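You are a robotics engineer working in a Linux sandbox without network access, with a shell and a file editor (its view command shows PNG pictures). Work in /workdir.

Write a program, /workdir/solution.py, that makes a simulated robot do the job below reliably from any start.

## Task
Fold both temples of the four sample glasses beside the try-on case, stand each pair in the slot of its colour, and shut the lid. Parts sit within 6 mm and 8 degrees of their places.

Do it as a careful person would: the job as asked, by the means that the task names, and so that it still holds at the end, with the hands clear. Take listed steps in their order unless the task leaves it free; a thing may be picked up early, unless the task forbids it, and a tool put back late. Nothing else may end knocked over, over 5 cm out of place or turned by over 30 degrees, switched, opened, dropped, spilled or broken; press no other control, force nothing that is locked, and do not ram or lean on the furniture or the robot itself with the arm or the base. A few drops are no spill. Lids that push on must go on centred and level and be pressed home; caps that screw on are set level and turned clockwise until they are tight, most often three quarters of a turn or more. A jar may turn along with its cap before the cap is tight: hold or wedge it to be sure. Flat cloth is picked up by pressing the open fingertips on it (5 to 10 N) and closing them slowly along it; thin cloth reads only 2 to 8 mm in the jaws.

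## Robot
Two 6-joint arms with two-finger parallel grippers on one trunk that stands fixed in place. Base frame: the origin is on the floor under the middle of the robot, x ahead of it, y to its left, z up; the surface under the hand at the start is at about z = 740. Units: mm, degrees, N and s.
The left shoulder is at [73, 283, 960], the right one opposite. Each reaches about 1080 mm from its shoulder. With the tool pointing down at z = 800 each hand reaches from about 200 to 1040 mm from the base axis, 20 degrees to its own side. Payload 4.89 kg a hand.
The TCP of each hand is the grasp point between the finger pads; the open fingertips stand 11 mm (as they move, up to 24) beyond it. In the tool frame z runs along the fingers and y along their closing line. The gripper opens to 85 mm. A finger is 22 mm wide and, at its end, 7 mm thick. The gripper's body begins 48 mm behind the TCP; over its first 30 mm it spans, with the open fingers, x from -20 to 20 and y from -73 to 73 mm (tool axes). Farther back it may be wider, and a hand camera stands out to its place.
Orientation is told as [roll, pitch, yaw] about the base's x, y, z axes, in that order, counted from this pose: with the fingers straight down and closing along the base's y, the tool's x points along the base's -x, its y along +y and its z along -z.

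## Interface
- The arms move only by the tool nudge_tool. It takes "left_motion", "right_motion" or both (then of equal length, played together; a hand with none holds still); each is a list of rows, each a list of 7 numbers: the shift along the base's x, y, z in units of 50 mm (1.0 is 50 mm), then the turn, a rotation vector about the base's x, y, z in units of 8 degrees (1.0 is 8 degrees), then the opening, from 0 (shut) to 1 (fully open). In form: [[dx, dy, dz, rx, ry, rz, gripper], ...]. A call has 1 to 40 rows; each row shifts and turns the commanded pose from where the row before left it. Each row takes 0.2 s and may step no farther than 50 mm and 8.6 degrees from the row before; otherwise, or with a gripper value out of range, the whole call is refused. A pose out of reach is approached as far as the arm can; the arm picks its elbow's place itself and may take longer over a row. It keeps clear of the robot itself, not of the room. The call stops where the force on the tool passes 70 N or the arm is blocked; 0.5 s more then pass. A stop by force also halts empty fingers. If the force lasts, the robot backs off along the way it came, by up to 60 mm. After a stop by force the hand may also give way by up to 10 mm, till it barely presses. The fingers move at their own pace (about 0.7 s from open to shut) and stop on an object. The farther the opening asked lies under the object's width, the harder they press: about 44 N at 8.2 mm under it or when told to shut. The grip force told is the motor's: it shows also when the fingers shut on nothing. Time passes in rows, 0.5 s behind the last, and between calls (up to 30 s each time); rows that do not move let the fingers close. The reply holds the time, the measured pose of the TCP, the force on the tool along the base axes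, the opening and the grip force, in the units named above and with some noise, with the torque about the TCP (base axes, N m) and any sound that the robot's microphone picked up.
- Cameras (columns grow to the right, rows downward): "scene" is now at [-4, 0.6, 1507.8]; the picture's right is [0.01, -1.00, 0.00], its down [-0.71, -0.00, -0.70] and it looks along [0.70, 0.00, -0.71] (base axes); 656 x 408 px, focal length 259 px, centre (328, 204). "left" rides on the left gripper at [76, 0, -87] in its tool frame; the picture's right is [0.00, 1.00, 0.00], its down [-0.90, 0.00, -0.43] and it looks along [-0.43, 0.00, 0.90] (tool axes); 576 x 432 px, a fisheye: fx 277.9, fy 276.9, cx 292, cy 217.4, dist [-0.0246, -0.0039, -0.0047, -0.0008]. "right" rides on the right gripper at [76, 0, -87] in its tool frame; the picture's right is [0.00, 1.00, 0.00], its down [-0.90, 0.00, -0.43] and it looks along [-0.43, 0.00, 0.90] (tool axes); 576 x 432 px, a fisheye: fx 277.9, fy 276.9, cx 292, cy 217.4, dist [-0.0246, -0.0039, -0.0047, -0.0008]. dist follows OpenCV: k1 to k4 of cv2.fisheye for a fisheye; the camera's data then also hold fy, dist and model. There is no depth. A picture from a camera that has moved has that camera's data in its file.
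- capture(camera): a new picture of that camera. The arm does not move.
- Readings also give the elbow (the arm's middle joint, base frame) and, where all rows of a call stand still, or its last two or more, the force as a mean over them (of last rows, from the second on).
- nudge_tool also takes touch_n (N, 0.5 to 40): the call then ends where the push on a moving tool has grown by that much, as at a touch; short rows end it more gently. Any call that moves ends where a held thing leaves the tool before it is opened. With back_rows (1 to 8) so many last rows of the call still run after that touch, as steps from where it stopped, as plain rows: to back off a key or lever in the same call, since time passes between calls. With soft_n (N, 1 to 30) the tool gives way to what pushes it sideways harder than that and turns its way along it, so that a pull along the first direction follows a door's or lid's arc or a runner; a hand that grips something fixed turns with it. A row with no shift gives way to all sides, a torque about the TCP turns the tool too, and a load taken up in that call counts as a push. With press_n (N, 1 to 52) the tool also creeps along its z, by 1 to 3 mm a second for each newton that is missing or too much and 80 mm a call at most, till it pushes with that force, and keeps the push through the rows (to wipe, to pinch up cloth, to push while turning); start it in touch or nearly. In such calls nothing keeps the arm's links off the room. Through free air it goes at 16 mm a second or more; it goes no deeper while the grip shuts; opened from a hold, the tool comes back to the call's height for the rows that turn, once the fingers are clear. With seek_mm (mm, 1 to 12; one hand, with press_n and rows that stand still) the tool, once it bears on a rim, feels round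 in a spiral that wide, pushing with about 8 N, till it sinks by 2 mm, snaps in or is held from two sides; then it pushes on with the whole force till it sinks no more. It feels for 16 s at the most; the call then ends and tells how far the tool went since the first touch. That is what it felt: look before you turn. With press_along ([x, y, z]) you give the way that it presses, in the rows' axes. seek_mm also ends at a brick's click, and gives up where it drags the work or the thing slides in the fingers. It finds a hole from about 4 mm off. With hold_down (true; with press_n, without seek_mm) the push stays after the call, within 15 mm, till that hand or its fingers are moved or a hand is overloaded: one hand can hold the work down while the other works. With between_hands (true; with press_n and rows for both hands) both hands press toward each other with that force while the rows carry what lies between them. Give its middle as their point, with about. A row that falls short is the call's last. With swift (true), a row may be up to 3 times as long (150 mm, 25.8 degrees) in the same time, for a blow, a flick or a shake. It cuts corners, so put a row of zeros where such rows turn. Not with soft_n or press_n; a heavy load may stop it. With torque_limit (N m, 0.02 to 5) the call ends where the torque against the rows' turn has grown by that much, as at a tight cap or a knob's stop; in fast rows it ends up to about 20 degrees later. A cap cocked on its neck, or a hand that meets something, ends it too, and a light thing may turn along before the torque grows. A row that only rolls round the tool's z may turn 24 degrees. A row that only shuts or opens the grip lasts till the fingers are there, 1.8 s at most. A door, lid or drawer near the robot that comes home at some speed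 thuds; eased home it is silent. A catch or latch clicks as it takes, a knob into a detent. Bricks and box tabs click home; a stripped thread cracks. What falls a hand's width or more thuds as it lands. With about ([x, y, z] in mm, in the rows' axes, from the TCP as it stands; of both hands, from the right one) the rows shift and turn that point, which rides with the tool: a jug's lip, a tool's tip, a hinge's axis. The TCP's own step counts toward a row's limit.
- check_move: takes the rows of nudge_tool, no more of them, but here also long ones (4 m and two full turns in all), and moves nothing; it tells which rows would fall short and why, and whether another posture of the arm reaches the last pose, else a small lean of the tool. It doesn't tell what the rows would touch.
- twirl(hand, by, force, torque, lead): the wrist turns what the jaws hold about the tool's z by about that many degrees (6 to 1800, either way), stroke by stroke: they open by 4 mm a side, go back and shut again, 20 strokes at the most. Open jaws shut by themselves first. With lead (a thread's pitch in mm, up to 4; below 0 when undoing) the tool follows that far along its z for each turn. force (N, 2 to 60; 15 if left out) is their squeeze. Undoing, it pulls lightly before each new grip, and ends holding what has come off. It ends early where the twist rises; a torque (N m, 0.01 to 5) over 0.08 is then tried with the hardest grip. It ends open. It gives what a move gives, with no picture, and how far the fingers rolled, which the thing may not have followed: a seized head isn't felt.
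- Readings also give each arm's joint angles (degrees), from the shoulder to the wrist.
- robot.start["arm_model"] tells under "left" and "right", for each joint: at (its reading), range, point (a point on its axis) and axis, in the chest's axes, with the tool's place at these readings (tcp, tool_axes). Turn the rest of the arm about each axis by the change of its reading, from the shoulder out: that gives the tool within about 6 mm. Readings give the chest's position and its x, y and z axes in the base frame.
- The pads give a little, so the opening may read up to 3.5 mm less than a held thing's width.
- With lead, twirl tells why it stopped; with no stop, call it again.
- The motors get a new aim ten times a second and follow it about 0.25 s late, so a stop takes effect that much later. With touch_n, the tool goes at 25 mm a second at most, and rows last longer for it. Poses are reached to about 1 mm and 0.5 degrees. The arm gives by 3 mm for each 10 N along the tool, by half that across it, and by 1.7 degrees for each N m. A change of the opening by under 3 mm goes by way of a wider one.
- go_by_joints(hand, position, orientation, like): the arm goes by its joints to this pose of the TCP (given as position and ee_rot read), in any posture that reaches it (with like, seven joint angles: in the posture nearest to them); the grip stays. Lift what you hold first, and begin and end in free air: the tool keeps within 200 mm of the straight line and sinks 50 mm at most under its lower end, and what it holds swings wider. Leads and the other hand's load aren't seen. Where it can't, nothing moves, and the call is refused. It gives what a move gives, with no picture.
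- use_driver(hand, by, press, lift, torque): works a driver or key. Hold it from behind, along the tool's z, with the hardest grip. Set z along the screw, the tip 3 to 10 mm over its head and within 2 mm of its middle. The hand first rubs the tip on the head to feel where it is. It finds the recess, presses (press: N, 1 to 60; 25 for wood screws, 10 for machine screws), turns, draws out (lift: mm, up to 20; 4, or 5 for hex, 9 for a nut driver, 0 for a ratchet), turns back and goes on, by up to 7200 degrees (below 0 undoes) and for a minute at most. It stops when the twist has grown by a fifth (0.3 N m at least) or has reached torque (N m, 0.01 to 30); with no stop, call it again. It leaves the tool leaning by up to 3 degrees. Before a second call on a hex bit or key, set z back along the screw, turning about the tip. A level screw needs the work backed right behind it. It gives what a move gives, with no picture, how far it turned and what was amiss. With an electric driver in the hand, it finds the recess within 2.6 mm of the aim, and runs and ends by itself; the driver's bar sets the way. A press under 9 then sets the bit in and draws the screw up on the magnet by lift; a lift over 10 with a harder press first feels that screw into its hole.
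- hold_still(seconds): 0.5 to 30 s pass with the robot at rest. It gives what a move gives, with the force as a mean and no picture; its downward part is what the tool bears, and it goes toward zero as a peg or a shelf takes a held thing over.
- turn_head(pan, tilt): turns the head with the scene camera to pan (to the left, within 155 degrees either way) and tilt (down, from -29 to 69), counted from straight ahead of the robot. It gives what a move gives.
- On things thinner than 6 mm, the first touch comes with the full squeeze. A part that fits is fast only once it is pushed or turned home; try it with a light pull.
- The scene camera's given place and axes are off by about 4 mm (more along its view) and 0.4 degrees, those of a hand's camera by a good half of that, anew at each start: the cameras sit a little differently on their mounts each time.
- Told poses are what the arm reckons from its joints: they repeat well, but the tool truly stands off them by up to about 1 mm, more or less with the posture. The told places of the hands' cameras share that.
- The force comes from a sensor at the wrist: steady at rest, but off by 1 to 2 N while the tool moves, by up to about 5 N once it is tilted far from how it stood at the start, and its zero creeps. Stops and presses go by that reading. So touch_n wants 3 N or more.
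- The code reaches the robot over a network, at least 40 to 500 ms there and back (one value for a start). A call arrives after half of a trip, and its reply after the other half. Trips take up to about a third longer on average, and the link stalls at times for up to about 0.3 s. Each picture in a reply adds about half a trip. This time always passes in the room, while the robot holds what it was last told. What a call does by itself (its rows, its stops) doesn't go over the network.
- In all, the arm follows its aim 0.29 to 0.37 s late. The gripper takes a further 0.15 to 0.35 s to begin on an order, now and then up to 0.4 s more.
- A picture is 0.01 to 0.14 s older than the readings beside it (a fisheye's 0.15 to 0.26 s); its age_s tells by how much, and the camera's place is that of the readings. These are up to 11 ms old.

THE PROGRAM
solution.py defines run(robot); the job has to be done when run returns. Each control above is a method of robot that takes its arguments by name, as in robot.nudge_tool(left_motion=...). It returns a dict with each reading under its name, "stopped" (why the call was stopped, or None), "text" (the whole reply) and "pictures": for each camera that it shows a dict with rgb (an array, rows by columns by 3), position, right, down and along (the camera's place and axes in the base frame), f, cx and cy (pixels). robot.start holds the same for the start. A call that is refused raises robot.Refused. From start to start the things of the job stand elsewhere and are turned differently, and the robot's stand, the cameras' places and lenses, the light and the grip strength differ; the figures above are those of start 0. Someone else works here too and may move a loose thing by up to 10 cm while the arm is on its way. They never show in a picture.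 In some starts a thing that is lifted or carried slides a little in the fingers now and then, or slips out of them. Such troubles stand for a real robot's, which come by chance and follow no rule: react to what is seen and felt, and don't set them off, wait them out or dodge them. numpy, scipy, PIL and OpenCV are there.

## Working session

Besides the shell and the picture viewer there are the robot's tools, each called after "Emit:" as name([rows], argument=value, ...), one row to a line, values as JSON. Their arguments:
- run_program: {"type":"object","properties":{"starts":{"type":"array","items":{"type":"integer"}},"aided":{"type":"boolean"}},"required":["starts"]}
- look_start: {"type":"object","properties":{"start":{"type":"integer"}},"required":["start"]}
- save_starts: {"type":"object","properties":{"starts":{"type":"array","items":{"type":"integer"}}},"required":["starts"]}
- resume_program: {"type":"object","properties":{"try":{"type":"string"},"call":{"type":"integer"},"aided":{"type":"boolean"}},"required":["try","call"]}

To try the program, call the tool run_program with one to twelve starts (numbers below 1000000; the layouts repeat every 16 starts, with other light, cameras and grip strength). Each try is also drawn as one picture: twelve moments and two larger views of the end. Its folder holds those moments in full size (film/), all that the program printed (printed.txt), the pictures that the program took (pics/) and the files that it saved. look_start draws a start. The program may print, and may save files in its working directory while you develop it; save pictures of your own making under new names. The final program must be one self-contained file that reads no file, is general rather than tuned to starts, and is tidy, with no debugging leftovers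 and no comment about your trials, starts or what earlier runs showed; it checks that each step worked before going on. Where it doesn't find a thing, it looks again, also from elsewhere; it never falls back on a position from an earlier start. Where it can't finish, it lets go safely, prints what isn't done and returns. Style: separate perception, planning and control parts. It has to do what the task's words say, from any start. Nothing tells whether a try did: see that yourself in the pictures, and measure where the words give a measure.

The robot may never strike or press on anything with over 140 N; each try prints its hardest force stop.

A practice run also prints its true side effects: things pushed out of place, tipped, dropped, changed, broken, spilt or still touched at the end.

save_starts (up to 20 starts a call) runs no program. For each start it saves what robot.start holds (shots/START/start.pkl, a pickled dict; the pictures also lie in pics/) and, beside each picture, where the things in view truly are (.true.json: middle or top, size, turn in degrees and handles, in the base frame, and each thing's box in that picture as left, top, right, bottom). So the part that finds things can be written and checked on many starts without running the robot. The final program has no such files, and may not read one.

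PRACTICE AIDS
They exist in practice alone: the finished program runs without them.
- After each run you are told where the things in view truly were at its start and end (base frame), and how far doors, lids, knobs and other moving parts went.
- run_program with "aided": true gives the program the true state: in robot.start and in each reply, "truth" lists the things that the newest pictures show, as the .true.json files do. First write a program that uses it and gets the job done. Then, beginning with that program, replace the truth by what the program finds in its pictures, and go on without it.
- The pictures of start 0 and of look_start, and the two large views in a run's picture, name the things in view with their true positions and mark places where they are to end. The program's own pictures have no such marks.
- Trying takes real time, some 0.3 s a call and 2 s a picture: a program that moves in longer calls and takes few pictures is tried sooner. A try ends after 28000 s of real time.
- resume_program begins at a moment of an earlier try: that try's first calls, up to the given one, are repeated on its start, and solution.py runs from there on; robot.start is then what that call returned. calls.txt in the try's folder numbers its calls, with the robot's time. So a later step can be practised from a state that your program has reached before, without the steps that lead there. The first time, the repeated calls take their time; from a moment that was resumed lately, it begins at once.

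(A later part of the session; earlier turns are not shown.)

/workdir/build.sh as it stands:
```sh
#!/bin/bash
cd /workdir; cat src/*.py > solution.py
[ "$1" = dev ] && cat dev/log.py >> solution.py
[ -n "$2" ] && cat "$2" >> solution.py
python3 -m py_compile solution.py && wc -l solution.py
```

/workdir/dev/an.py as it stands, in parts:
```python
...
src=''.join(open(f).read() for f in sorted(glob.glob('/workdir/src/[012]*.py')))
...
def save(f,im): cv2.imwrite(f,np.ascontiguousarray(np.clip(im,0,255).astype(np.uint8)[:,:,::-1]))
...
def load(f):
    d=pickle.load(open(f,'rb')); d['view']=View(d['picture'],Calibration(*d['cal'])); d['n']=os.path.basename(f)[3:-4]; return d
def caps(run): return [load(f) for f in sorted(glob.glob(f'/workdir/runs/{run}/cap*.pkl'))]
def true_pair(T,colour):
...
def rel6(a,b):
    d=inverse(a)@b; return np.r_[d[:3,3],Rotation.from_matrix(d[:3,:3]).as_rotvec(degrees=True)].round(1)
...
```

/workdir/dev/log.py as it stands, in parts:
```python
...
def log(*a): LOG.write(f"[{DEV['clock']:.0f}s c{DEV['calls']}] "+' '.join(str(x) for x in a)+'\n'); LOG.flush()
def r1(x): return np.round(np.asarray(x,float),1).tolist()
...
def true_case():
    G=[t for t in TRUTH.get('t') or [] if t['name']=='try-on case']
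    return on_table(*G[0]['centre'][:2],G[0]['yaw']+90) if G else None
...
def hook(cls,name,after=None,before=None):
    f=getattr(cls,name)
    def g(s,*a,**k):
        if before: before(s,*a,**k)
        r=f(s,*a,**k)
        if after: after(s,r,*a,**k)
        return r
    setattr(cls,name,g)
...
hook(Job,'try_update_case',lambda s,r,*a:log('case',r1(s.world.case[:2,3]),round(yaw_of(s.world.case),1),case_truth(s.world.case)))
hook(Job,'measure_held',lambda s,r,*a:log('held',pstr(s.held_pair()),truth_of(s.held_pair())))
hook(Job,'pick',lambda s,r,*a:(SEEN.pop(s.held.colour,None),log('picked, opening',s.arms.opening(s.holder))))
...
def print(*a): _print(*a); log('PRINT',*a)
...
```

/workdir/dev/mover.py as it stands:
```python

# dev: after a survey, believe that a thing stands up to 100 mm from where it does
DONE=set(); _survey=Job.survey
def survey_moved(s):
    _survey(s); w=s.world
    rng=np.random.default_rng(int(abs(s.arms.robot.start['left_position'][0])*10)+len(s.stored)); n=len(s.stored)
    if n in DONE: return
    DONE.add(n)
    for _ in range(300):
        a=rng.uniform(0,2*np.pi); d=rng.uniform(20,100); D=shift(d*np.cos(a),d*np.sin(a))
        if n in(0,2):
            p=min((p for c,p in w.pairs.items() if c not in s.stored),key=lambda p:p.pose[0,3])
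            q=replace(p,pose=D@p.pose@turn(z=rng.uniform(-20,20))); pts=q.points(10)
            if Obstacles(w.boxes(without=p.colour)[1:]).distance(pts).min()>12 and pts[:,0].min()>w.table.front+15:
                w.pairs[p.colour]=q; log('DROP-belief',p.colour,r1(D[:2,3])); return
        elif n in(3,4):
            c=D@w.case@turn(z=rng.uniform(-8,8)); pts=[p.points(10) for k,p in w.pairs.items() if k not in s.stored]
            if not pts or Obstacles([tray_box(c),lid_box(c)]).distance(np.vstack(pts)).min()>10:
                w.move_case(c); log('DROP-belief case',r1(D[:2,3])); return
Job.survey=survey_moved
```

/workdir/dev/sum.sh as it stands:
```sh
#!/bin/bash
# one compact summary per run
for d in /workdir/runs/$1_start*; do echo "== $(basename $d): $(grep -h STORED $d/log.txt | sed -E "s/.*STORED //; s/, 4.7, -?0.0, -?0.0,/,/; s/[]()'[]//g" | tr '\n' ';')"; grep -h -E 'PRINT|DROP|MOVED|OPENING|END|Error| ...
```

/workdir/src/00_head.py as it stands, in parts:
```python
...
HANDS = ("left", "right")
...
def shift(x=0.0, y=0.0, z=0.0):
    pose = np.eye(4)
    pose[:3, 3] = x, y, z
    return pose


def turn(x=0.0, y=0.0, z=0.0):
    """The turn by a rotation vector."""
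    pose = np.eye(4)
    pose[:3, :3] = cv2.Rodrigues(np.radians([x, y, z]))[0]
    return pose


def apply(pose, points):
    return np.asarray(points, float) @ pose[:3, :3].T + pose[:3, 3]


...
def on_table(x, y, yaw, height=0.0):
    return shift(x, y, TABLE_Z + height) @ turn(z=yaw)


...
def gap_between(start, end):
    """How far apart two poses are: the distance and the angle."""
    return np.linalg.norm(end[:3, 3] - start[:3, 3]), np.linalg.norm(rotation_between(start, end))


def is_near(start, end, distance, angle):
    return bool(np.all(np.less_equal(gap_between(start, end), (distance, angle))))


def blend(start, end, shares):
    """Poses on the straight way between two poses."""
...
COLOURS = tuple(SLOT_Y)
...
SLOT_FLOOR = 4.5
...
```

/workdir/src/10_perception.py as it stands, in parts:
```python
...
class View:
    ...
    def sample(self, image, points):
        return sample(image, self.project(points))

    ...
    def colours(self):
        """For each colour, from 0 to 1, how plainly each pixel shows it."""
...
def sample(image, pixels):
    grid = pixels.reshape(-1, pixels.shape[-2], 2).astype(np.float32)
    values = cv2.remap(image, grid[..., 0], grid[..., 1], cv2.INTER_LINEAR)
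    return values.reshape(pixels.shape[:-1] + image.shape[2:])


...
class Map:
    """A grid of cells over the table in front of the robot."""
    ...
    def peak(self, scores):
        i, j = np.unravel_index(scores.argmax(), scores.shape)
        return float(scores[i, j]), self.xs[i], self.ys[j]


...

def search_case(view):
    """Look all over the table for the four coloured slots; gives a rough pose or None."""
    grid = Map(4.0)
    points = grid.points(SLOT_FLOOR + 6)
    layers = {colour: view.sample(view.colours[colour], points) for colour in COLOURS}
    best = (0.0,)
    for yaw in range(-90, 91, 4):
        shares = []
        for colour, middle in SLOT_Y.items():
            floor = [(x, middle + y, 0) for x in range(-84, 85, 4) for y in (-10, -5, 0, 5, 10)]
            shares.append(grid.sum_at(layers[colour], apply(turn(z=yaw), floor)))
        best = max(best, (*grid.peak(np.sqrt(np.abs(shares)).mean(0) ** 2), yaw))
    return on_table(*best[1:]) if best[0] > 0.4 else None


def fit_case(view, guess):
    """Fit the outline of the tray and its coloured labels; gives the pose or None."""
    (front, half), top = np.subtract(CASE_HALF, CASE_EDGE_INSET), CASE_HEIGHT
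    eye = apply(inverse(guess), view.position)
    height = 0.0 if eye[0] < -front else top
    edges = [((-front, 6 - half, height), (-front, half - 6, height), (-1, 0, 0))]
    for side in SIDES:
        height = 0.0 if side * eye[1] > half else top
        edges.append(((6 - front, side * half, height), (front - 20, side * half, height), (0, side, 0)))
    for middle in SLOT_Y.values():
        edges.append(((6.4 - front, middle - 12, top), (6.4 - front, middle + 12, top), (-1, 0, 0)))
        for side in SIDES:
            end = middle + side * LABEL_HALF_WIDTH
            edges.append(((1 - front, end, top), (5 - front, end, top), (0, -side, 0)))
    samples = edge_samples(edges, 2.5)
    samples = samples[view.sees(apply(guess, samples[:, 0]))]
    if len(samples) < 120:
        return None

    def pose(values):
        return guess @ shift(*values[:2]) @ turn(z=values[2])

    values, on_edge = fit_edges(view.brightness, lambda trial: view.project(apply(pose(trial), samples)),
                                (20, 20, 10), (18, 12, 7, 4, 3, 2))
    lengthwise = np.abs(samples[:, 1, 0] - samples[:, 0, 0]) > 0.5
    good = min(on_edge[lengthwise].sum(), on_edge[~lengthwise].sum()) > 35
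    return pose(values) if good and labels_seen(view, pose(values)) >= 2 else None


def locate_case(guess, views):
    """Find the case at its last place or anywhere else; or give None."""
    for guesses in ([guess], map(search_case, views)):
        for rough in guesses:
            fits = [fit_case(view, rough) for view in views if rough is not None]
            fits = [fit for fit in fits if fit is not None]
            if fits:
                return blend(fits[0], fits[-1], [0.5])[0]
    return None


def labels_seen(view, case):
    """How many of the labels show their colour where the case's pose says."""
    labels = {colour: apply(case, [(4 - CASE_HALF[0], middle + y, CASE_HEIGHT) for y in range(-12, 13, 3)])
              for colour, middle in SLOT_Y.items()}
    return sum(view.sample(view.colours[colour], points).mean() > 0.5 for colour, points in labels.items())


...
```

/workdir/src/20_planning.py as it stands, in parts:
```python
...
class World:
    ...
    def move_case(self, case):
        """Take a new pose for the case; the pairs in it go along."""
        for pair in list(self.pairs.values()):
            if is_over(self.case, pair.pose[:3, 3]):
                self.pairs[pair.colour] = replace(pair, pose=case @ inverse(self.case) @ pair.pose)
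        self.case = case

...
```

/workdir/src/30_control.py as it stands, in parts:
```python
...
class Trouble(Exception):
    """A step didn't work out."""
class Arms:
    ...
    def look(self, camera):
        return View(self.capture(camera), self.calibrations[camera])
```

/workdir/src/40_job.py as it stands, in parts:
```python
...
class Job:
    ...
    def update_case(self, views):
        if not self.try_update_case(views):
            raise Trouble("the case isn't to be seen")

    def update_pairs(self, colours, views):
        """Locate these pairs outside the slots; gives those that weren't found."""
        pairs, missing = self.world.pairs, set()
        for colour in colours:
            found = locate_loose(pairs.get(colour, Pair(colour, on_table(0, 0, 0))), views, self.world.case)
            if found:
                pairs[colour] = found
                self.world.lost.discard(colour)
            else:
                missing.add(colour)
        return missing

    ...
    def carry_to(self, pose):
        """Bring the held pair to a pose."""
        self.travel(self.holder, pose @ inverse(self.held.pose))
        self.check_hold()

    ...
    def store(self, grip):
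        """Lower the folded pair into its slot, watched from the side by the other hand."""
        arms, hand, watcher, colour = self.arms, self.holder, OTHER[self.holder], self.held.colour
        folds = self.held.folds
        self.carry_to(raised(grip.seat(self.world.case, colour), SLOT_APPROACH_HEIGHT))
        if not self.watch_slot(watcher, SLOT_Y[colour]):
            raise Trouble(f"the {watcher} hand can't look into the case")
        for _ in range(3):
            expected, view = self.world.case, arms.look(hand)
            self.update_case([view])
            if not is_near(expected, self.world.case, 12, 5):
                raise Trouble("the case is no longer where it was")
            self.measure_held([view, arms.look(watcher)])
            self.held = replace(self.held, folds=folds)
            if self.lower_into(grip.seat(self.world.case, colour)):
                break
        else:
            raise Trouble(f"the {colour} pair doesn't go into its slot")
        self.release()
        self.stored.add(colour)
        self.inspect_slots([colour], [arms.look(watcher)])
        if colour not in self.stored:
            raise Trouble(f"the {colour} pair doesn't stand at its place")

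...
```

View /workdir/runs/019_start8/film.png

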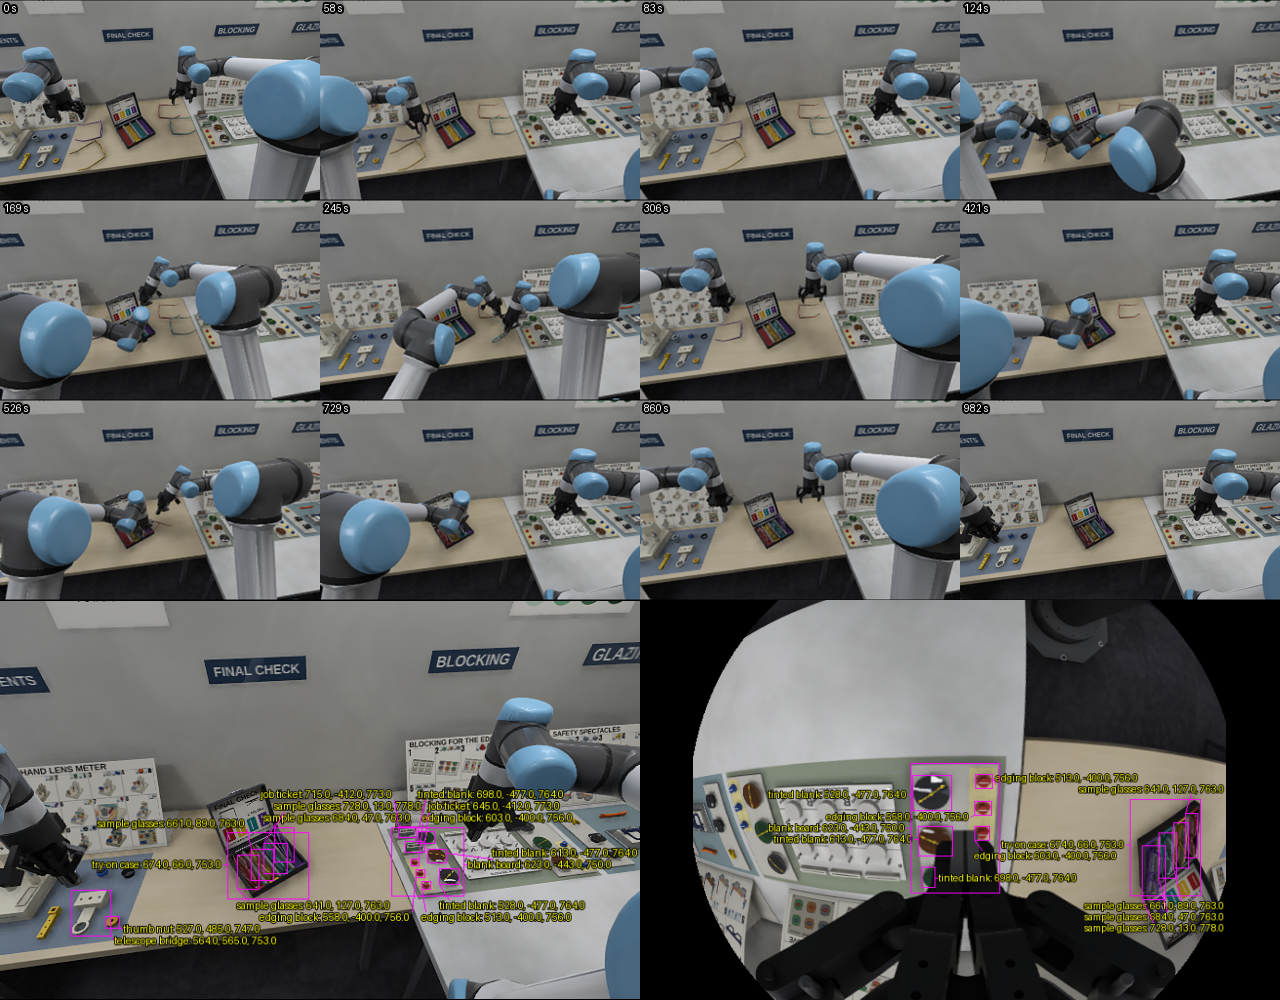

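```bash
cd /workdir && python3 - <<'EOF'
def sub(f,a,b):
    s=open(f).read(); assert s.count(a)==1,(f,a,s.count(a)); open(f,'w').write(s.replace(a,b))
sub('src/40_job.py','''    def update_pairs(self, colours, views):''','''    def check_case(self, views):
        """Give up the step if these views show the case at another place."""
        case = locate_case(self.world.case, views)
        if case is not None and not is_near(case, self.world.case, 15, 6):
            self.world.move_case(case)
            raise Trouble("the case is no longer where it was")

    def update_pairs(self, colours, views):''')
sub('src/40_job.py','''        """Bring the held pair to a pose."""
''','''        """Bring the held pair to a pose, after a glance at the case."""
        self.check_case([self.arms.look(hand) for hand in HANDS])
''')
sub('src/40_job.py','''            expected, view = self.world.case, arms.look(hand)
            self.update_case([view])
            if not is_near(expected, self.world.case, 12, 5):
                raise Trouble("the case is no longer where it was")
''','''            view = arms.look(hand)
            self.check_case([view])
            self.update_case([view])
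''')
sub('dev/log.py',"hook(Job,'measure_held'","""def glance(s,V):
    t=time.process_time(); R=[locate_case(s.world.case,[v]) for v in V]
    log('GLANCE',s.holder,[None if r is None else r1(gap_between(r,true_case() if true_case() is not None else s.world.case)) for r in R],f'{time.process_time()-t:.1f}s')
hook(Job,'check_case',before=lambda s,V:len(V)>1 and glance(s,V))
hook(Job,'measure_held'""")
EOF
./build.sh dev dev/mover.py
```

```text
1743 solution.py
```

Emit:
run_program(starts=[8,18,23,25], aided=true)

```text
start 8: the program ran to its end; ended at 873 s after 335 calls; force stops 0; side effects: none; picture: runs/020_start8/film.png
truly, at the start (base frame, mm): try-on case middle [670.0, 56.0, 753.0], turned -63.0 degrees; sample glasses middle [846.0, -125.0, 758.0], turned 170.0 degrees; sample glasses middle [578.0, 261.0, 758.0], turned 33.0 degrees; sample glasses middle [688.0, -183.0, 758.0], turned 174.0 degrees; sample glasses middle [731.0, 281.0, 758.0], turned 9.0 degrees; teal right temple middle [611.0, -246.0, 747.0], turned to 0.1 degrees (shut 0.0, open 89.0); teal left temple middle [750.0, -262.0, 747.0], turned to -0.0 degrees (shut 0.0, open 89.0); red right temple middle [765.0, -183.0, 747.0], turned to 0.4 degrees (shut 0.0, open 89.0); job ticket middle [645.0, -412.0, 773.0], turned -90.0 degrees; edging block middle [603.0, -400.0, 756.0], turned -90.0 degrees; job ticket middle [715.0, -412.0, 773.0], turned -90.0 degrees; edging block middle [558.0, -400.0, 756.0], turned -90.0 degrees; yellow left temple middle [481.0, 283.0, 747.0], turned to 0.0 degrees (shut 0.0, open 89.0); job ticket middle [750.0, -412.0, 773.0], turned -90.0 degrees; yellow right temple middle [598.0, 359.0, 747.0], turned to 0.0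 degrees (shut 0.0, open 89.0); edging block middle [513.0, -400.0, 756.0], turned -90.0 degrees
truly, at the end (base frame, mm): try-on case middle [673.0, 74.0, 753.0], turned -67.0 degrees; tinted blank middle [528.0, -477.0, 764.0], turned -55.0 degrees; edging block middle [513.0, -400.0, 756.0], turned -90.0 degrees; thumb nut middle [527.0, 485.0, 747.0], turned -90.0 degrees; edging block middle [558.0, -400.0, 756.0], turned -90.0 degrees; edging block middle [603.0, -400.0, 756.0], turned -90.0 degrees; tinted blank middle [613.0, -477.0, 764.0], turned -115.0 degrees; job ticket middle [645.0, -412.0, 773.0], turned -90.0 degrees; blank board middle [623.0, -443.0, 750.0], turned -90.0 degrees; telescope bridge middle [564.0, 565.0, 753.0], turned -90.0 degrees; tinted blank middle [698.0, -477.0, 764.0], turned -30.0 degrees; job ticket middle [715.0, -412.0, 773.0], turned -90.0 degrees; marker arm middle [549.0, 655.0, 750.0], turned -90.0 degrees; eye shade middle [697.0, 500.0, 747.0], turned -90.0 degrees; job ticket middle [750.0, -412.0, 773.0], turned -90.0 degrees; eyepiece middle [702.0, 575.0, 756.0], turned -90.0 degrees
truly, parts that move: teal right temple turns from 0 (shut) to 89 (open) degrees: 0.1 at the start, 0.1 to 85.2 on the way, 85.2 at the end; teal left temple turns from 0 (shut) to 89 (open) degrees: -0 at the start, -0 to 89 on the way, 89 at the end; red right temple turns from 0 (shut) to 89 (open) degrees: 0.4 at the start, 0.4 to 89 on the way, 89 at the end; yellow left temple turns from 0 (shut) to 89 (open) degrees: 0 at the start, 0 to 89 on the way, 89 at the end; yellow right temple turns from 0 (shut) to 89 (open) degrees: 0 at the start, 0 to 85.2 on the way, 85.2 at the end; try-on case lid turns from 0 (shut) to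 112 (open) degrees: 112 at the start, -0 to 112 on the way, -0 at the end; purple right temple turns from 0 (shut) to 89 (open) degrees: 0 at the start, 0 to 89 on the way, 89 at the end; purple left temple turns from 0 (shut) to 89 (open) degrees: 0 at the start, 0 to 85.2 on the way, 85.2 at the end
Trouble: the yellow pair is no longer where it was.
Trouble: the purple pair is no longer where it was.
Trouble: the case is no longer where it was.
Trouble: the slots still show under the lid.
All four pairs are stored and the lid is shut.

start 18: the program ran to its end; ended at 572 s after 252 calls; force stops 0; side effects: none; picture: runs/020_start18/film.png
truly, at the start (base frame, mm): try-on case middle [763.0, -144.0, 753.0], turned -109.0 degrees; sample glasses middle [828.0, -341.0, 758.0], turned -177.0 degrees; sample glasses middle [655.0, 4.0, 758.0], turned -1.0 degrees; sample glasses middle [649.0, -337.0, 758.0], turned 171.0 degrees; sample glasses middle [799.0, 90.0, 758.0], turned -20.0 degrees; yellow left temple middle [586.0, 77.0, 747.0], turned to -0.0 degrees (shut 0.0, open 89.0); teal right temple middle [569.0, -397.0, 747.0], turned to 0.0 degrees (shut 0.0, open 89.0); yellow right temple middle [726.0, 75.0, 747.0], turned to -0.0 degrees (shut 0.0, open 89.0); purple left temple middle [758.0, 181.0, 747.0], turned to 0.0 degrees (shut 0.0, open 89.0); thumb nut middle [627.0, 335.0, 747.0], turned -90.0 degrees; edging block middle [613.0, -550.0, 756.0], turned -90.0 degrees; teal left temple middle [707.0, -419.0, 747.0], turned to 0.0 degrees (shut 0.0, open 89.0); edging block middle [658.0, -550.0, 756.0], turned -90.0 degrees; red right temple middle [762.0, -416.0, 747.0], turned to 0.0 degrees (shut 0.0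, open 89.0); edging block middle [703.0, -550.0, 756.0], turned -90.0 degrees; tinted blank middle [628.0, -627.0, 764.0], turned -55.0 degrees
truly, at the end (base frame, mm): try-on case middle [762.0, -156.0, 753.0], turned -105.0 degrees; sample glasses middle [780.0, -84.0, 763.0], turned 164.0 degrees; sample glasses middle [767.0, -135.0, 763.0], turned -15.0 degrees; sample glasses middle [757.0, -177.0, 763.0], turned 165.0 degrees; sample glasses middle [741.0, -227.0, 763.0], turned -15.0 degrees; edging block middle [613.0, -550.0, 756.0], turned -90.0 degrees; thumb nut middle [627.0, 335.0, 747.0], turned -90.0 degrees; marker arm middle [649.0, 505.0, 750.0], turned -90.0 degrees; edging block middle [658.0, -550.0, 756.0], turned -90.0 degrees; telescope bridge middle [664.0, 415.0, 753.0], turned -90.0 degrees; tinted blank middle [628.0, -627.0, 764.0], turned -55.0 degrees; edging block middle [703.0, -550.0, 756.0], turned -90.0 degrees; job ticket middle [745.0, -562.0, 773.0], turned -90.0 degrees; tinted blank middle [713.0, -627.0, 764.0], turned -115.0 degrees; blank board middle [723.0, -593.0, 750.0], turned -90.0 degrees; eyepiece middle [802.0, 425.0, 756.0], turned -90.0 degrees
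truly, parts that move: yellow left temple turns from 0 (shut) to 89 (open) degrees: -0 at the start, -0 to 85.2 on the way, 85.2 at the end; teal right temple turns from 0 (shut) to 89 (open) degrees: 0 at the start, 0 to 85.2 on the way, 85.2 at the end; yellow right temple turns from 0 (shut) to 89 (open) degrees: -0 at the start, -0 to 89 on the way, 89 at the end; purple left temple turns from 0 (shut) to 89 (open) degrees: 0 at the start, 0 to 85.2 on the way, 85.2 at the end; teal left temple turns from 0 (shut) to 89 (open) degrees: 0 at the start, 0 to 89 on the way, 89 at the end; red right temple turns from 0 (shut) to 89 (open) degrees: 0 at the start, 0 to 85.2 on the way, 85.2 at the end; purple right temple turns from 0 (shut) to 89 (open) degrees: 0 at the start, 0 to 89 on the way, 89 at the end; try-on case lid turns from 0 (shut) to 112 (open) degrees: 112 at the start, -0 to 112 on the way, -0 at the end
Trouble: the case is no longer where it was.
All four pairs are stored and the lid is shut.

start 23: the program ran to its end; ended at 808 s after 307 calls; force stops 0; side effects: none; picture: runs/020_start23/film.png
truly, at the start (base frame, mm): try-on case middle [694.0, -10.0, 753.0], turned -93.0 degrees; sample glasses middle [907.0, -95.0, 758.0], turned 157.0 degrees; sample glasses middle [626.0, 168.0, 758.0], turned -1.0 degrees; sample glasses middle [681.0, -231.0, 758.0], turned -130.0 degrees; sample glasses middle [900.0, 154.0, 758.0], turned -8.0 degrees; yellow left temple middle [558.0, 241.0, 747.0], turned to 0.0 degrees (shut 0.0, open 89.0); yellow right temple middle [698.0, 238.0, 747.0], turned to 0.0 degrees (shut 0.0, open 89.0); teal right temple middle [691.0, -330.0, 747.0], turned to -0.0 degrees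 (shut 0.0, open 89.0); thumb nut middle [577.0, 435.0, 747.0], turned -90.0 degrees; teal left temple middle [781.0, -223.0, 747.0], turned to -0.0 degrees (shut 0.0, open 89.0); job ticket middle [695.0, -462.0, 773.0], turned -90.0 degrees; edging block middle [653.0, -450.0, 756.0], turned -90.0 degrees; edging block middle [608.0, -450.0, 756.0], turned -90.0 degrees; edging block middle [563.0, -450.0, 756.0], turned -90.0 degrees; job ticket middle [765.0, -462.0, 773.0], turned -90.0 degrees; eye shade middle [747.0, 450.0, 747.0], turned -90.0 degrees
truly, at the end (base frame, mm): try-on case middle [633.0, -7.0, 753.0], turned -76.0 degrees; sample glasses middle [614.0, 65.0, 763.0], turned -166.0 degrees; sample glasses middle [629.0, 14.0, 763.0], turned 13.0 degrees; sample glasses middle [638.0, -28.0, 763.0], turned -166.0 degrees; sample glasses middle [650.0, -79.0, 763.0], turned 15.0 degrees; edging block middle [563.0, -450.0, 756.0], turned -90.0 degrees; thumb nut middle [577.0, 435.0, 747.0], turned -90.0 degrees; tinted blank middle [578.0, -527.0, 764.0], turned -55.0 degrees; edging block middle [608.0, -450.0, 756.0], turned -90.0 degrees; edging block middle [653.0, -450.0, 756.0], turned -90.0 degrees; telescope bridge middle [614.0, 515.0, 753.0], turned -90.0 degrees; tinted blank middle [663.0, -527.0, 764.0], turned -115.0 degrees; job ticket middle [695.0, -462.0, 773.0], turned -90.0 degrees; marker arm middle [599.0, 605.0, 750.0], turned -90.0 degrees; blank board middle [673.0, -493.0, 750.0], turned -90.0 degrees; job ticket middle [765.0, -462.0, 773.0], turned -90.0 degrees
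truly, parts that move: yellow left temple turns from 0 (shut) to 89 (open) degrees: 0 at the start, 0 to 85.2 on the way, 85.2 at the end; yellow right temple turns from 0 (shut) to 89 (open) degrees: 0 at the start, 0 to 89 on the way, 89 at the end; teal right temple turns from 0 (shut) to 89 (open) degrees: -0 at the start, -0 to 85.2 on the way, 85.2 at the end; teal left temple turns from 0 (shut) to 89 (open) degrees: -0 at the start, -0 to 89 on the way, 89 at the end; purple left temple turns from 0 (shut) to 89 (open) degrees: 0 at the start, 0 to 85.2 on the way, 85.2 at the end; try-on case lid turns from 0 (shut) to 112 (open) degrees: 112 at the start, -0 to 112 on the way, -0 at the end; purple right temple turns from 0 (shut) to 89 (open) degrees: 0 at the start, 0 to 89 on the way, 89 at the end; red right temple turns from 0 (shut) to 89 (open) degrees: 0 at the start, 0 to 85.2 on the way, 85.2 at the end
Trouble: the yellow pair is no longer where it was.
Trouble: the purple pair is no longer where it was.
Trouble: the case is no longer where it was.
Trouble: the slots still show under the lid.
All four pairs are stored and the lid is shut.

start 25: the program ran to its end; ended at 692 s after 311 calls; force stops 0; side effects: none; picture: runs/020_start25/film.png
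truly, at the start (base frame, mm): try-on case middle [788.0, -79.0, 753.0], turned -97.0 degrees; sample glasses middle [905.0, -314.0, 758.0], turned -156.0 degrees; sample glasses middle [682.0, 143.0, 758.0], turned 27.0 degrees; sample glasses middle [706.0, -277.0, 758.0], turned 179.0 degrees; sample glasses middle [864.0, 122.0, 758.0], turned -18.0 degrees; yellow left temple middle [587.0, 175.0, 747.0], turned to -0.0 degrees (shut 0.0, open 89.0); teal right temple middle [635.0, -347.0, 747.0], turned to -0.0 degrees (shut 0.0, open 89.0); yellow right temple middle [711.0, 239.0, 747.0], turned to -0.0 degrees (shut 0.0, open 89.0); thumb nut middle [627.0, 335.0, 747.0], turned -90.0 degrees; edging block middle [613.0, -550.0, 756.0], turned -90.0 degrees; edging block middle [658.0, -550.0, 756.0], turned -90.0 degrees; purple left temple middle [819.0, 211.0, 747.0], turned to 0.0 degrees (shut 0.0, open 89.0); teal left temple middle [775.0, -350.0, 747.0], turned to -0.0 degrees (shut 0.0, open 89.0); edging block middle [703.0, -550.0, 756.0], turned -90.0 degrees; job ticket middle [745.0, -562.0, 773.0], turned -90.0 degrees; telescope bridge middle [664.0, 415.0, 753.0], turned -90.0 degrees
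truly, at the end (base frame, mm): try-on case middle [784.0, -56.0, 753.0], turned -97.0 degrees; sample glasses middle [790.0, 12.0, 763.0], turned -7.0 degrees; sample glasses middle [786.0, -36.0, 763.0], turned -7.0 degrees; sample glasses middle [782.0, -77.0, 763.0], turned 174.0 degrees; sample glasses middle [775.0, -132.0, 763.0], turned -6.0 degrees; edging block middle [613.0, -550.0, 756.0], turned -90.0 degrees; thumb nut middle [627.0, 335.0, 747.0], turned -90.0 degrees; marker arm middle [649.0, 505.0, 750.0], turned -90.0 degrees; edging block middle [658.0, -550.0, 756.0], turned -90.0 degrees; telescope bridge middle [664.0, 415.0, 753.0], turned -90.0 degrees; tinted blank middle [628.0, -627.0, 764.0], turned -55.0 degrees; edging block middle [703.0, -550.0, 756.0], turned -90.0 degrees; job ticket middle [745.0, -562.0, 773.0], turned -90.0 degrees; tinted blank middle [713.0, -627.0, 764.0], turned -115.0 degrees; blank board middle [723.0, -593.0, 750.0], turned -90.0 degrees; eyepiece middle [802.0, 425.0, 756.0], turned -90.0 degrees
truly, parts that move: yellow left temple turns from 0 (shut) to 89 (open) degrees: -0 at the start, -0 to 85.2 on the way, 85.2 at the end; teal right temple turns from 0 (shut) to 89 (open) degrees: -0 at the start, -0 to 85.2 on the way, 85 at the end; yellow right temple turns from 0 (shut) to 89 (open) degrees: -0 at the start, -0 to 89 on the way, 89 at the end; purple left temple turns from 0 (shut) to 89 (open) degrees: 0 at the start, 0 to 85.2 on the way, 85.2 at the end; teal left temple turns from 0 (shut) to 89 (open) degrees: -0 at the start, -0 to 89 on the way, 89 at the end; purple right temple turns from 0 (shut) to 89 (open) degrees: 0 at the start, 0 to 89 on the way, 89 at the end; try-on case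 lid turns from 0 (shut) to 112 (open) degrees: 112 at the start, -0 to 112 on the way, -0 at the end; red right temple turns from 0 (shut) to 89 (open) degrees: 0 at the start, 0 to 85.2 on the way, 85.2 at the end
Trouble: the yellow pair is no longer where it was.
Trouble: the purple pair is no longer where it was.
Trouble: the temples of the red pair don't fold.
All four pairs are stored and the lid is shut.
```

```bash
cd /workdir && dev/sum.sh 020 140 | grep -v 'no longer\|END'; for d in runs/020_*; do grep -h GLANCE $d/log.txt | sed -E 's/^\[[0-9]+s (c[0-9]+)\] GLANCE (.)[a-z]* /\1 \2/' | tr '\n' ';'; echo; done
```

```text
== 020_start18: yellow, -1.2, 21.8, 0.3;teal, -0.1, -21.2, 179.9;red, -1.4, 74.6, 179.8;purple, -1.9, -74.0, 0.3;
[11s c9] DROP-belief teal [12.1, 23.9]
[229s c108] DROP-belief purple [38.5, -17.6]
[345s c157] DROP-belief case [82.8, -52.5]
[381s c171] MOVED red [786.0, -73.0, 744.7] 161 -> [781.0, -83.0, 744.7] 164 lean 0
[381s c171] MOVED yellow [769.0, -123.0, 744.7] -19 -> [767.0, -135.0, 744.7] -16 lean 0
[381s c171] MOVED teal [756.0, -164.0, 744.7] 161 -> [757.0, -176.0, 744.7] 164 lean 0
[381s c171] MOVED case [763.0, -144.0, 740.0] -19 -> [762.0, -156.0, 740.0] -15 lean 0
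[533s c243] DROP-belief case [-15.3, -29.5]
[572s c252] PRINT All four pairs are stored and the lid is shut.
== 020_start23: yellow, -0.1, 21.0, 0.0;teal, -0.8, -22.1, 180.0;purple, -3.1, -75.3, 0.0;red, -1.0, 74.5, 179.4;
[13s c9] DROP-belief yellow [-32.1, 26.4]
[297s c119] DROP-belief purple [31.8, 64.8]
[458s c179] DROP-belief case [-76.6, -25.4]
[484s c184] MOVED yellow [695.0, 11.0, 744.7] -3 -> [629.0, 14.0, 744.7] 13 lean 0
[484s c184] MOVED teal [692.0, -32.0, 744.7] 177 -> [638.0, -28.0, 744.7] -166 lean 0
[484s c184] MOVED purple [687.0, -85.0, 744.7] -3 -> [650.0, -79.0, 744.7] 15 lean 0
[484s c184] MOVED case [694.0, -10.0, 740.0] -3 -> [633.0, -7.0, 740.0] 14 lean 0
[714s c278] DROP-belief case [-12.1, -41.1]
[731s c283] PRINT Trouble: the slots still show under the lid.
[808s c307] PRINT All four pairs are stored and the lid is shut.
== 020_start25: yellow, -0.6, 21.1, 0.1;teal, -0.5, -20.2, -179.0;purple, -0.8, -75.7, 0.6;red, -2.3, 68.2, 0.1;
[10s c9] DROP-belief yellow [-10.6, -19.6]
[256s c119] DROP-belief purple [-90.3, 16.4]
[394s c182] DROP-belief case [-62.5, -68.2]
[475s c213] MOVED yellow [790.0, -58.0, 744.7] -7 -> [789.0, -53.0, 744.7] -7 lean 0
[475s c213] MOVED teal [785.0, -99.0, 744.7] 174 -> [785.0, -94.0, 744.7] 174 lean 0
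[475s c213] MOVED purple [778.0, -154.0, 744.7] -6 -> [777.0, -149.0, 744.7] -6 lean 0
[475s c213] MOVED case [788.0, -79.0, 740.0] -7 -> [787.0, -74.0, 740.0] -7 lean 0
[485s c219] MOVED yellow [789.0, -53.0, 744.7] -7 -> [788.0, -49.0, 744.7] -7 lean 0
[485s c219] MOVED teal [785.0, -94.0, 744.7] 174 -> [784.0, -89.0, 744.7] 174 lean 0
[485s c219] MOVED purple [777.0, -149.0, 744.7] -6 -> [777.0, -144.0, 744.7] -7 lean 0
[485s c219] MOVED case [787.0, -74.0, 740.0] -7 -> [787.0, -69.0, 740.0] -7 lean 0
[495s c225] MOVED yellow [788.0, -49.0, 744.7] -7 -> [788.0, -43.0, 744.7] -8 lean 0
[495s c225] MOVED teal [784.0, -89.0, 744.7] 174 -> [783.0, -84.0, 744.7] 173 lean 0
[495s c225] MOVED purple [777.0, -144.0, 744.7] -7 -> [775.0, -139.0, 744.7] -7 lean 0
[495s c225] MOVED case [787.0, -69.0, 740.0] -7 -> [786.0, -64.0, 740.0] -7 lean 0
[519s c238] PRINT Trouble: the temples of the red pair don't fold.
[541s c248] MOVED yellow [787.0, -41.0, 744.7] -7 -> [786.0, -36.0, 744.7] -7 lean 0
[541s c248] MOVED teal [783.0, -82.0, 744.7] 174 -> [782.0, -77.0, 744.7] 174 lean 0
[541s c248] MOVED case [786.0, -61.0, 740.0] -7 -> [784.0, -56.0, 740.0] -7 lean 0
[558s c254] MOVED purple [775.0, -137.0, 744.7] -6 -> [775.0, -132.0, 744.7] -6 lean 0
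[651s c302] DROP-belief case [32.4, 48.6]
[692s c311] PRINT All four pairs are stored and the lid is shut.
== 020_start8: yellow, -0.7, 27.3, -179.1;teal, -0.6, -21.0, 179.6;purple, -1.0, -74.7, 0.7;red, 0.2, 69.5, 0.9;purple, -1.2, -74.5, 1.3;
[14s c9] DROP-belief yellow [-0.1, -35.2]
[300s c116] DROP-belief purple [-41.0, -44.3]
[461s c177] DROP-belief case [84.6, 42.0]
[500s c191] MOVED yellow [657.0, 80.0, 744.7] -152 -> [660.0, 98.0, 744.7] -156 lean 0
[500s c191] MOVED teal [679.0, 37.0, 744.7] -153 -> [680.0, 54.0, 744.7] -157 lean 0
[500s c191] MOVED purple [703.0, -11.0, 744.7] 28 -> [713.2, 4.4, 759.7] 13 lean 39
[500s c191] MOVED case [670.0, 56.0, 740.0] 27 -> [673.0, 74.0, 740.0] 23 lean 0
[531s c204] MOVED purple [713.2, 3.6, 759.6] 13 -> [710.0, 7.0, 744.7] 29 lean 0
[772s c306] DROP-belief case [-96.0, -0.7]
[795s c311] PRINT Trouble: the slots still show under the lid.
[873s c335] PRINT All four pairs are stored and the lid is shut.
c20 r[None, [1.1, 0.1]] 1.0s;c41 r[[3.0, 0.2], [0.3, 0.2]] 0.1s;c68 l[[3.5, 0.3], None] 1.1s;c74 l[[2.3, 0.2], [1.6, 0.1]] 0.1s;c92 l[[2.1, 0.2], None] 1.4s;c119 r[[4.4, 0.2], None] 1.3s;c141 r[None, None] 2.1s;c168 r[None, None] 2.9s;c189 r[[2.7, 0.3], [0.8, 0.2]] 2.5s;c211 r[[4.1, 0.2], [0.7, 0.1]] 0.1s;c218 r[[3.5, 0.4], [0.6, 0.3]] 0.1s;
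c31 r[[2.3, 0.1], [1.1, 0.2]] 0.1s;c44 r[[1.5, 0.4], [1.3, 0.2]] 0.1s;c55 r[[1.6, 0.2], [0.9, 0.2]] 0.1s;c82 r[[1.7, 0.2], [1.5, 0.5]] 0.1s;c103 r[[1.4, 0.2], [2.1, 0.3]] 0.1s;c141 l[None, [4.2, 0.5]] 1.1s;c162 l[[0.1, 0.3], [3.9, 0.1]] 0.1s;c190 r[[1.9, 0.3], None] 1.3s;c210 r[[1.7, 0.3], None] 1.0s;c232 r[[1.6, 0.3], None] 1.1s;c253 r[[1.9, 0.3], None] 1.1s;
c31 r[[3.2, 0.6], [0.5, 0.1]] 0.1s;c44 r[[0.8, 0.1], None] 1.2s;c55 r[[2.4, 0.3], None] 1.2s;c82 l[[1.2, 0.1], [1.5, 0.5]] 0.1s;c103 l[[0.7, 0.2], [1.3, 0.1]] 0.1s;c142 l[[2.1, 0.4], [2.3, 0.2]] 0.1s;c148 l[[2.4, 0.1], None] 1.1s;c166 l[[2.0, 0.0], [1.1, 0.1]] 0.1s;c193 r[None, None] 2.2s;c200 r[None, None] 2.9s;c228 r[None, None] 2.6s;c260 l[[1.5, 0.0], [2.7, 0.0]] 0.1s;c266 l[[3.2, 0.3], None] 1.0s;c277 l[[3.6, 0.3], [2.4, 0.0]] 0.1s;
c31 l[[3.7, 0.0], [2.7, 0.1]] 0.1s;c52 l[None, [3.0, 0.2]] 1.4s;c79 r[[1.2, 0.2], [0.9, 0.0]] 0.1s;c100 r[[1.6, 0.1], [5.1, 0.4]] 0.1s;c139 l[None, [2.6, 0.0]] 1.3s;c160 l[[2.6, 0.0], [3.2, 0.2]] 0.1s;c188 l[None, None] 2.7s;c194 l[[1.5, 0.3], None] 2.2s;c216 r[[1.3, 0.4], [1.5, 0.5]] 0.1s;c237 r[[0.9, 0.5], None] 1.0s;c272 l[[0.9, 0.4], [3.1, 0.5]] 0.1s;c280 l[[0.9, 0.3], [3.2, 0.3]] 0.1s;
```

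```bash
cd /workdir && cat > t17.py <<'EOF'
exec(open('dev/an.py').read())
ims=[]
for run,n in (('020_start18',168),('020_start25',193),('020_start8',188)):
    for k in (n-1,n):
        d=load(f'runs/{run}/cap{k:03d}.pkl'); v=d['view']; tc=true_case(d['truth'])
        if tc is None: tc=true_case(load(f'runs/{run}/cap{n if k<n else n-1:03d}.pkl')['truth'])
        s=search_case(v); f=None if tc is None else fit_case(v,tc)
        print(run,k,d['camera'],'search',None if s is None or tc is None else np.round(gap_between(s,tc)),'fit from truth',None if f is None else np.round(gap_between(f,tc),1), tc is not None and labels_seen(v,tc))
        ims.append(np.clip(v.rgb,0,255).astype(np.uint8))
save('o.png',cv2.resize(np.vstack([np.hstack(ims[0::2]),np.hstack(ims[1::2])]),None,fx=0.75,fy=0.75,interpolation=cv2.INTER_AREA))
EOF
python3 t17.py
```

```text
020_start18 167 left search [281.  23.] fit from truth [5.3 0.4] 4
020_start18 168 right search None fit from truth [1.7 0.1] 4
020_start25 192 left search [280.  31.] fit from truth [5.  0.3] 4
020_start25 193 right search None fit from truth None 0
020_start8 187 left search None fit from truth None 0
020_start8 188 right search [268.  23.] fit from truth [3.9 0. ] 4
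```

View /workdir/o.png

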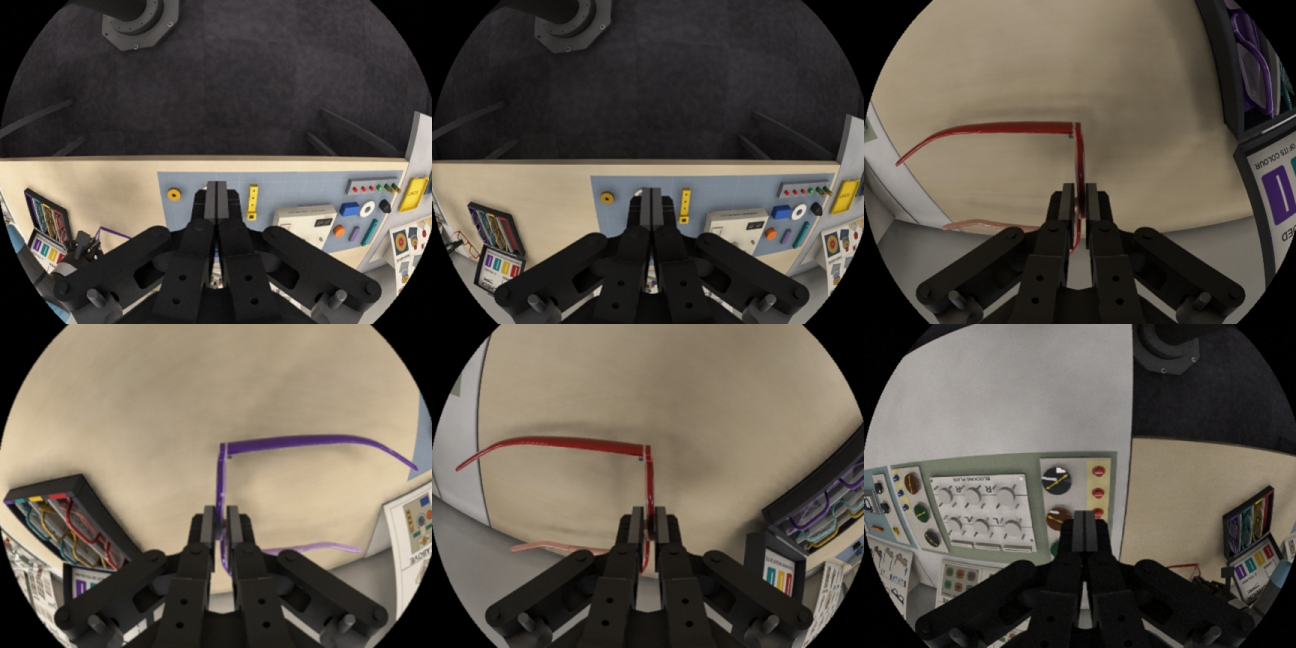

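```bash
cd /workdir && python3 - <<'EOF'
def sub(f,a,b):
    s=open(f).read(); assert s.count(a)==1,(f,a,s.count(a)); open(f,'w').write(s.replace(a,b))
sub('src/10_perception.py','''def search_case(view):
    """Look all over the table for the four coloured slots; gives a rough pose or None."""
    grid = Map(4.0)
    points = grid.points(SLOT_FLOOR + 6)
    layers = {colour: view.sample(view.colours[colour], points) for colour in COLOURS}
''','''def search_case(view, around=None):
    """Look for the four coloured slots, all over the table or around a pose; gives a rough pose or None."""
    grid = Map(4.0)
    points = grid.points(SLOT_FLOOR + 6)
    within, enough = True, 0.4
    if around is not None:
        within, enough = np.linalg.norm(points - around[:3, 3], axis=-1) < 125, 0.1
    layers = {colour: view.sample(view.colours[colour], points) for colour in COLOURS}
''')
sub('src/10_perception.py','''        best = max(best, (*grid.peak(np.sqrt(np.abs(shares)).mean(0) ** 2), yaw))
    return on_table(*best[1:]) if best[0] > 0.4 else None''','''        best = max(best, (*grid.peak(within * np.sqrt(np.abs(shares)).mean(0) ** 2), yaw))
    return on_table(*best[1:]) if best[0] > enough else None''')
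sub('src/10_perception.py','''    """Find the case at its last place or anywhere else; or give None."""
    for guesses in ([guess], map(search_case, views)):''','''    """Find the case at its last place or near that; or give None."""
    for guesses in ([guess], (search_case(view, guess) for view in views)):''')
EOF
cat > t17.py <<'EOF'
exec(open('dev/an.py').read())
import re
rng=np.random.default_rng(0)
for run in sys.argv[1:]:
    out=[]
    for n in map(int,re.findall(r'c(\d+)\] GLANCE',open(f'runs/{run}/log.txt').read())):
        D=[load(f'runs/{run}/cap{k:03d}.pkl') for k in (n-1,n)]; tc=next((t for d in D for t in [true_case(d['truth'])] if t is not None),None)
        if tc is None: continue
        a=rng.uniform(0,7); r=rng.uniform(30,100); g=shift(r*np.cos(a),r*np.sin(a))@tc@turn(z=rng.uniform(-15,15))
        f=locate_case(g,[d['view'] for d in D]); out.append('-' if f is None else f'{gap_between(f,tc)[0]:.0f}')
    print(run,' '.join(out),flush=True)
EOF
python3 t17.py 020_start8 020_start18 020_start23 020_start25
```

```text
020_start8 3 3 1 89 3 2 4 1 1 1 3 4
020_start18 3 3 5 3 4 5 - 5 4 5 4
020_start23 1 1 1 1 1 5 5 94 3 3 2
020_start25 3 - 3 1 2 1 - 4 5 2 1 2 6 1
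```

```bash
cd /workdir && cat > t18.py <<'EOF'
exec(open('dev/an.py').read())
rng=np.random.default_rng(0); _fe=fit_edges; LAST={}
def fit_edges(b,project,spread,reaches):
    v,on=_fe(b,project,spread,reaches); LAST['on']=on; LAST['v']=v; return v,on
_es=edge_samples
import inspect
s=src[src.index('def fit_case'):src.index('def locate_case')].replace("    return pose(values) if good","    LAST['st']=(on_edge[lengthwise].sum(),lengthwise.sum(),on_edge[~lengthwise].sum(),(~lengthwise).sum(),labels_seen(view,pose(values)),(view.sample(view.shade,apply(pose(values),[(-96,y,0) for y in range(-80,81,10)]))>0.6).mean(),view.sample(view.bare_table,apply(pose(values),[(-110,y,0) for y in range(-80,81,10)])).mean())\n    return pose(values) if good")
exec(s)
good,bad=[],[]
for run in sys.argv[1:]:
    for f in sorted(glob.glob(f'{run}/cap*.pkl'))[1::2]:
        d=load(f); tc=true_case(d['truth'])
        if tc is None or d['camera']=='scene': continue
        r=fit_case(d['view'],tc)
        if r is not None: good.append(LAST['st']+(gap_between(r,tc)[0],))
        for _ in range(3):
            g=tc@shift(rng.uniform(-100,100),rng.uniform(-25,25))@turn(z=rng.uniform(-5,5)); r=fit_case(d['view'],g)
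            if r is not None and gap_between(r,tc)[0]>10: bad.append(LAST['st']+tuple(rel6(tc,r)[:2])+(int(d['n']),))
good,bad=np.array(good),np.array(bad); np.set_printoptions(suppress=True,linewidth=200,precision=2)
print(len(good),len(bad)); print('good cross share pct',np.percentile(good[:,2]/good[:,3],[0,1,5,10,25,50]),'len share',np.percentile(good[:,0]/good[:,1],[0,1,5,10,25,50]),'labels',np.bincount(good[:,4].astype(int)),'bright',np.percentile(good[:,5],[0,1,5,10,25]),'bare',np.percentile(good[:,6],[0,1,5,10,25]),'err',np.percentile(good[:,-1],[50,90,99,100]))
print(np.c_[bad[:,0]/bad[:,1],bad[:,2]/bad[:,3],bad[:,4:]][:40])
EOF
python3 t18.py runs/020_start8 runs/020_start23 runs/018_start22 runs/015_start16
```

```text
125 13
good cross share pct [0.36 0.45 0.56 0.63 0.8  0.89] len share [0.33 0.45 0.57 0.67 0.81 0.93] labels [  0   0  16   6 103] bright [0.   0.07 0.12 0.18 0.53] bare [0.   0.   0.   0.06 0.71] err [1.36 3.3  5.11 5.74]
[[  0.84   0.41   4.     0.     1.    16.7    0.6   20.  ]
 [  0.85   0.42   4.     0.     1.    19.2   -0.1  103.  ]
 [  0.59   0.39   3.     0.18   0.1  116.5   12.4  139.  ]
 [  0.86   0.47   4.     0.     1.    15.5    0.8  253.  ]
 [  0.84   0.49   3.     0.     1.    15.4    0.7  297.  ]
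 [  0.78   0.47   2.     0.29   1.    10.9   -0.1  316.  ]
 [  0.31   0.35   2.     0.12   0.68  20.1    2.1   54.  ]
 [  0.82   0.45   4.     0.     1.    18.3    0.5  106.  ]
 [  0.63   0.34   3.     0.12   0.11  75.3    3.9  141.  ]
 [  0.83   0.51   3.     0.     1.    14.3    1.4  206.  ]
 [  0.83   0.51   3.     0.     1.    14.3    1.4  206.  ]
 [  0.83   0.45   3.     0.18   0.91  14.     1.3  227.  ]
 [  0.74   0.45   3.     0.     0.    23.9   -0.3   73.  ]]
```

```bash
cd /workdir && python3 - <<'EOF'
def sub(f,a,b):
    s=open(f).read(); assert s.count(a)==1,(f,a,s.count(a)); open(f,'w').write(s.replace(a,b))
f='src/10_perception.py'
sub(f,'''    """Fit the outline of the tray and its coloured labels; gives the pose or None."""''','''    """Fit the outline of the tray and its coloured labels.

    Gives the share of their edges that show, or 0 if they are too few, and the pose.
    """''')
sub(f,'''    if len(samples) < 120:
        return None
''','''    if len(samples) < 120:
        return 0.0, guess
''')
s=open(f).read(); a=s.index("    good = min(on_edge[lengthwise]"); b=s.index("def labels_seen")
s=s[:a]+'''    groups = on_edge[lengthwise], on_edge[~lengthwise]
    if min(group.sum() for group in groups) <= 35 or labels_seen(view, pose(values)) < 2:
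        return 0.0, guess
    return min(group.mean() for group in groups), pose(values)


def locate_case(guess, views):
    """Find the case at its last place or near that; or give None."""
    fits = []
    for rough in itertools.chain([guess], (search_case(view, guess) for view in views)):
        if rough is not None:
            fits += [max((fit_case(view, rough @ shift(x)) for x in (0, -15)), key=lambda fit: fit[0])
                     for view in views]
        share, best = max(fits, key=lambda fit: fit[0])
        if share > 0.6:
            break
    alike = [pose for share, pose in fits if share > 0 and is_near(pose, best, 8, 3)]
    return blend(alike[0], alike[-1], [0.5])[0] if alike else None


'''+s[b:]
open(f,'w').write(s)
EOF
cat > t18.py <<'EOF'
exec(open('dev/an.py').read())
rng=np.random.default_rng(0); good,bad,none=[],[],0
for run in sys.argv[1:]:
    for f in sorted(glob.glob(f'{run}/cap*.pkl'))[1::2]:
        d=load(f); tc=true_case(d['truth'])
        if tc is None or d['camera']=='scene': continue
        sh,_=fit_case(d['view'],tc)
        if sh==0: continue
        r=locate_case(tc,[d['view']]); good.append(gap_between(r,tc)[0])
        g=tc@shift(rng.uniform(-100,100),rng.uniform(-25,25))@turn(z=rng.uniform(-5,5)); r=locate_case(g,[d['view']])
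        if r is None: none+=1
        elif gap_between(r,tc)[0]>7: bad.append((run[-10:],d['n'],rel6(tc,r)[:2].tolist(),round(fit_case(d['view'],r)[0],2),round(sh,2)))
print(len(good),np.percentile(good,[50,90,99,100]).round(1),'none',none); print(*bad,sep='\n')
EOF
time python3 t18.py runs/020_start8 runs/020_start23 runs/018_start22 runs/015_start16;  python3 t17.py 020_start8 020_start18 020_start23 020_start25
```

```text
125 [1.3 3.3 5.1 5.7] none 8

020_start8 2 3 1 2 3 2 4 1 1 1 3 4
020_start18 3 3 5 3 4 5 - 5 2 5 4
020_start23 1 1 1 2 1 5 2 3 3 3 2
020_start25 3 - 3 1 2 1 - 2 5 2 1 2 6 1
real	1m51.537s
user	1m51.140s
sys	0m0.292s
```

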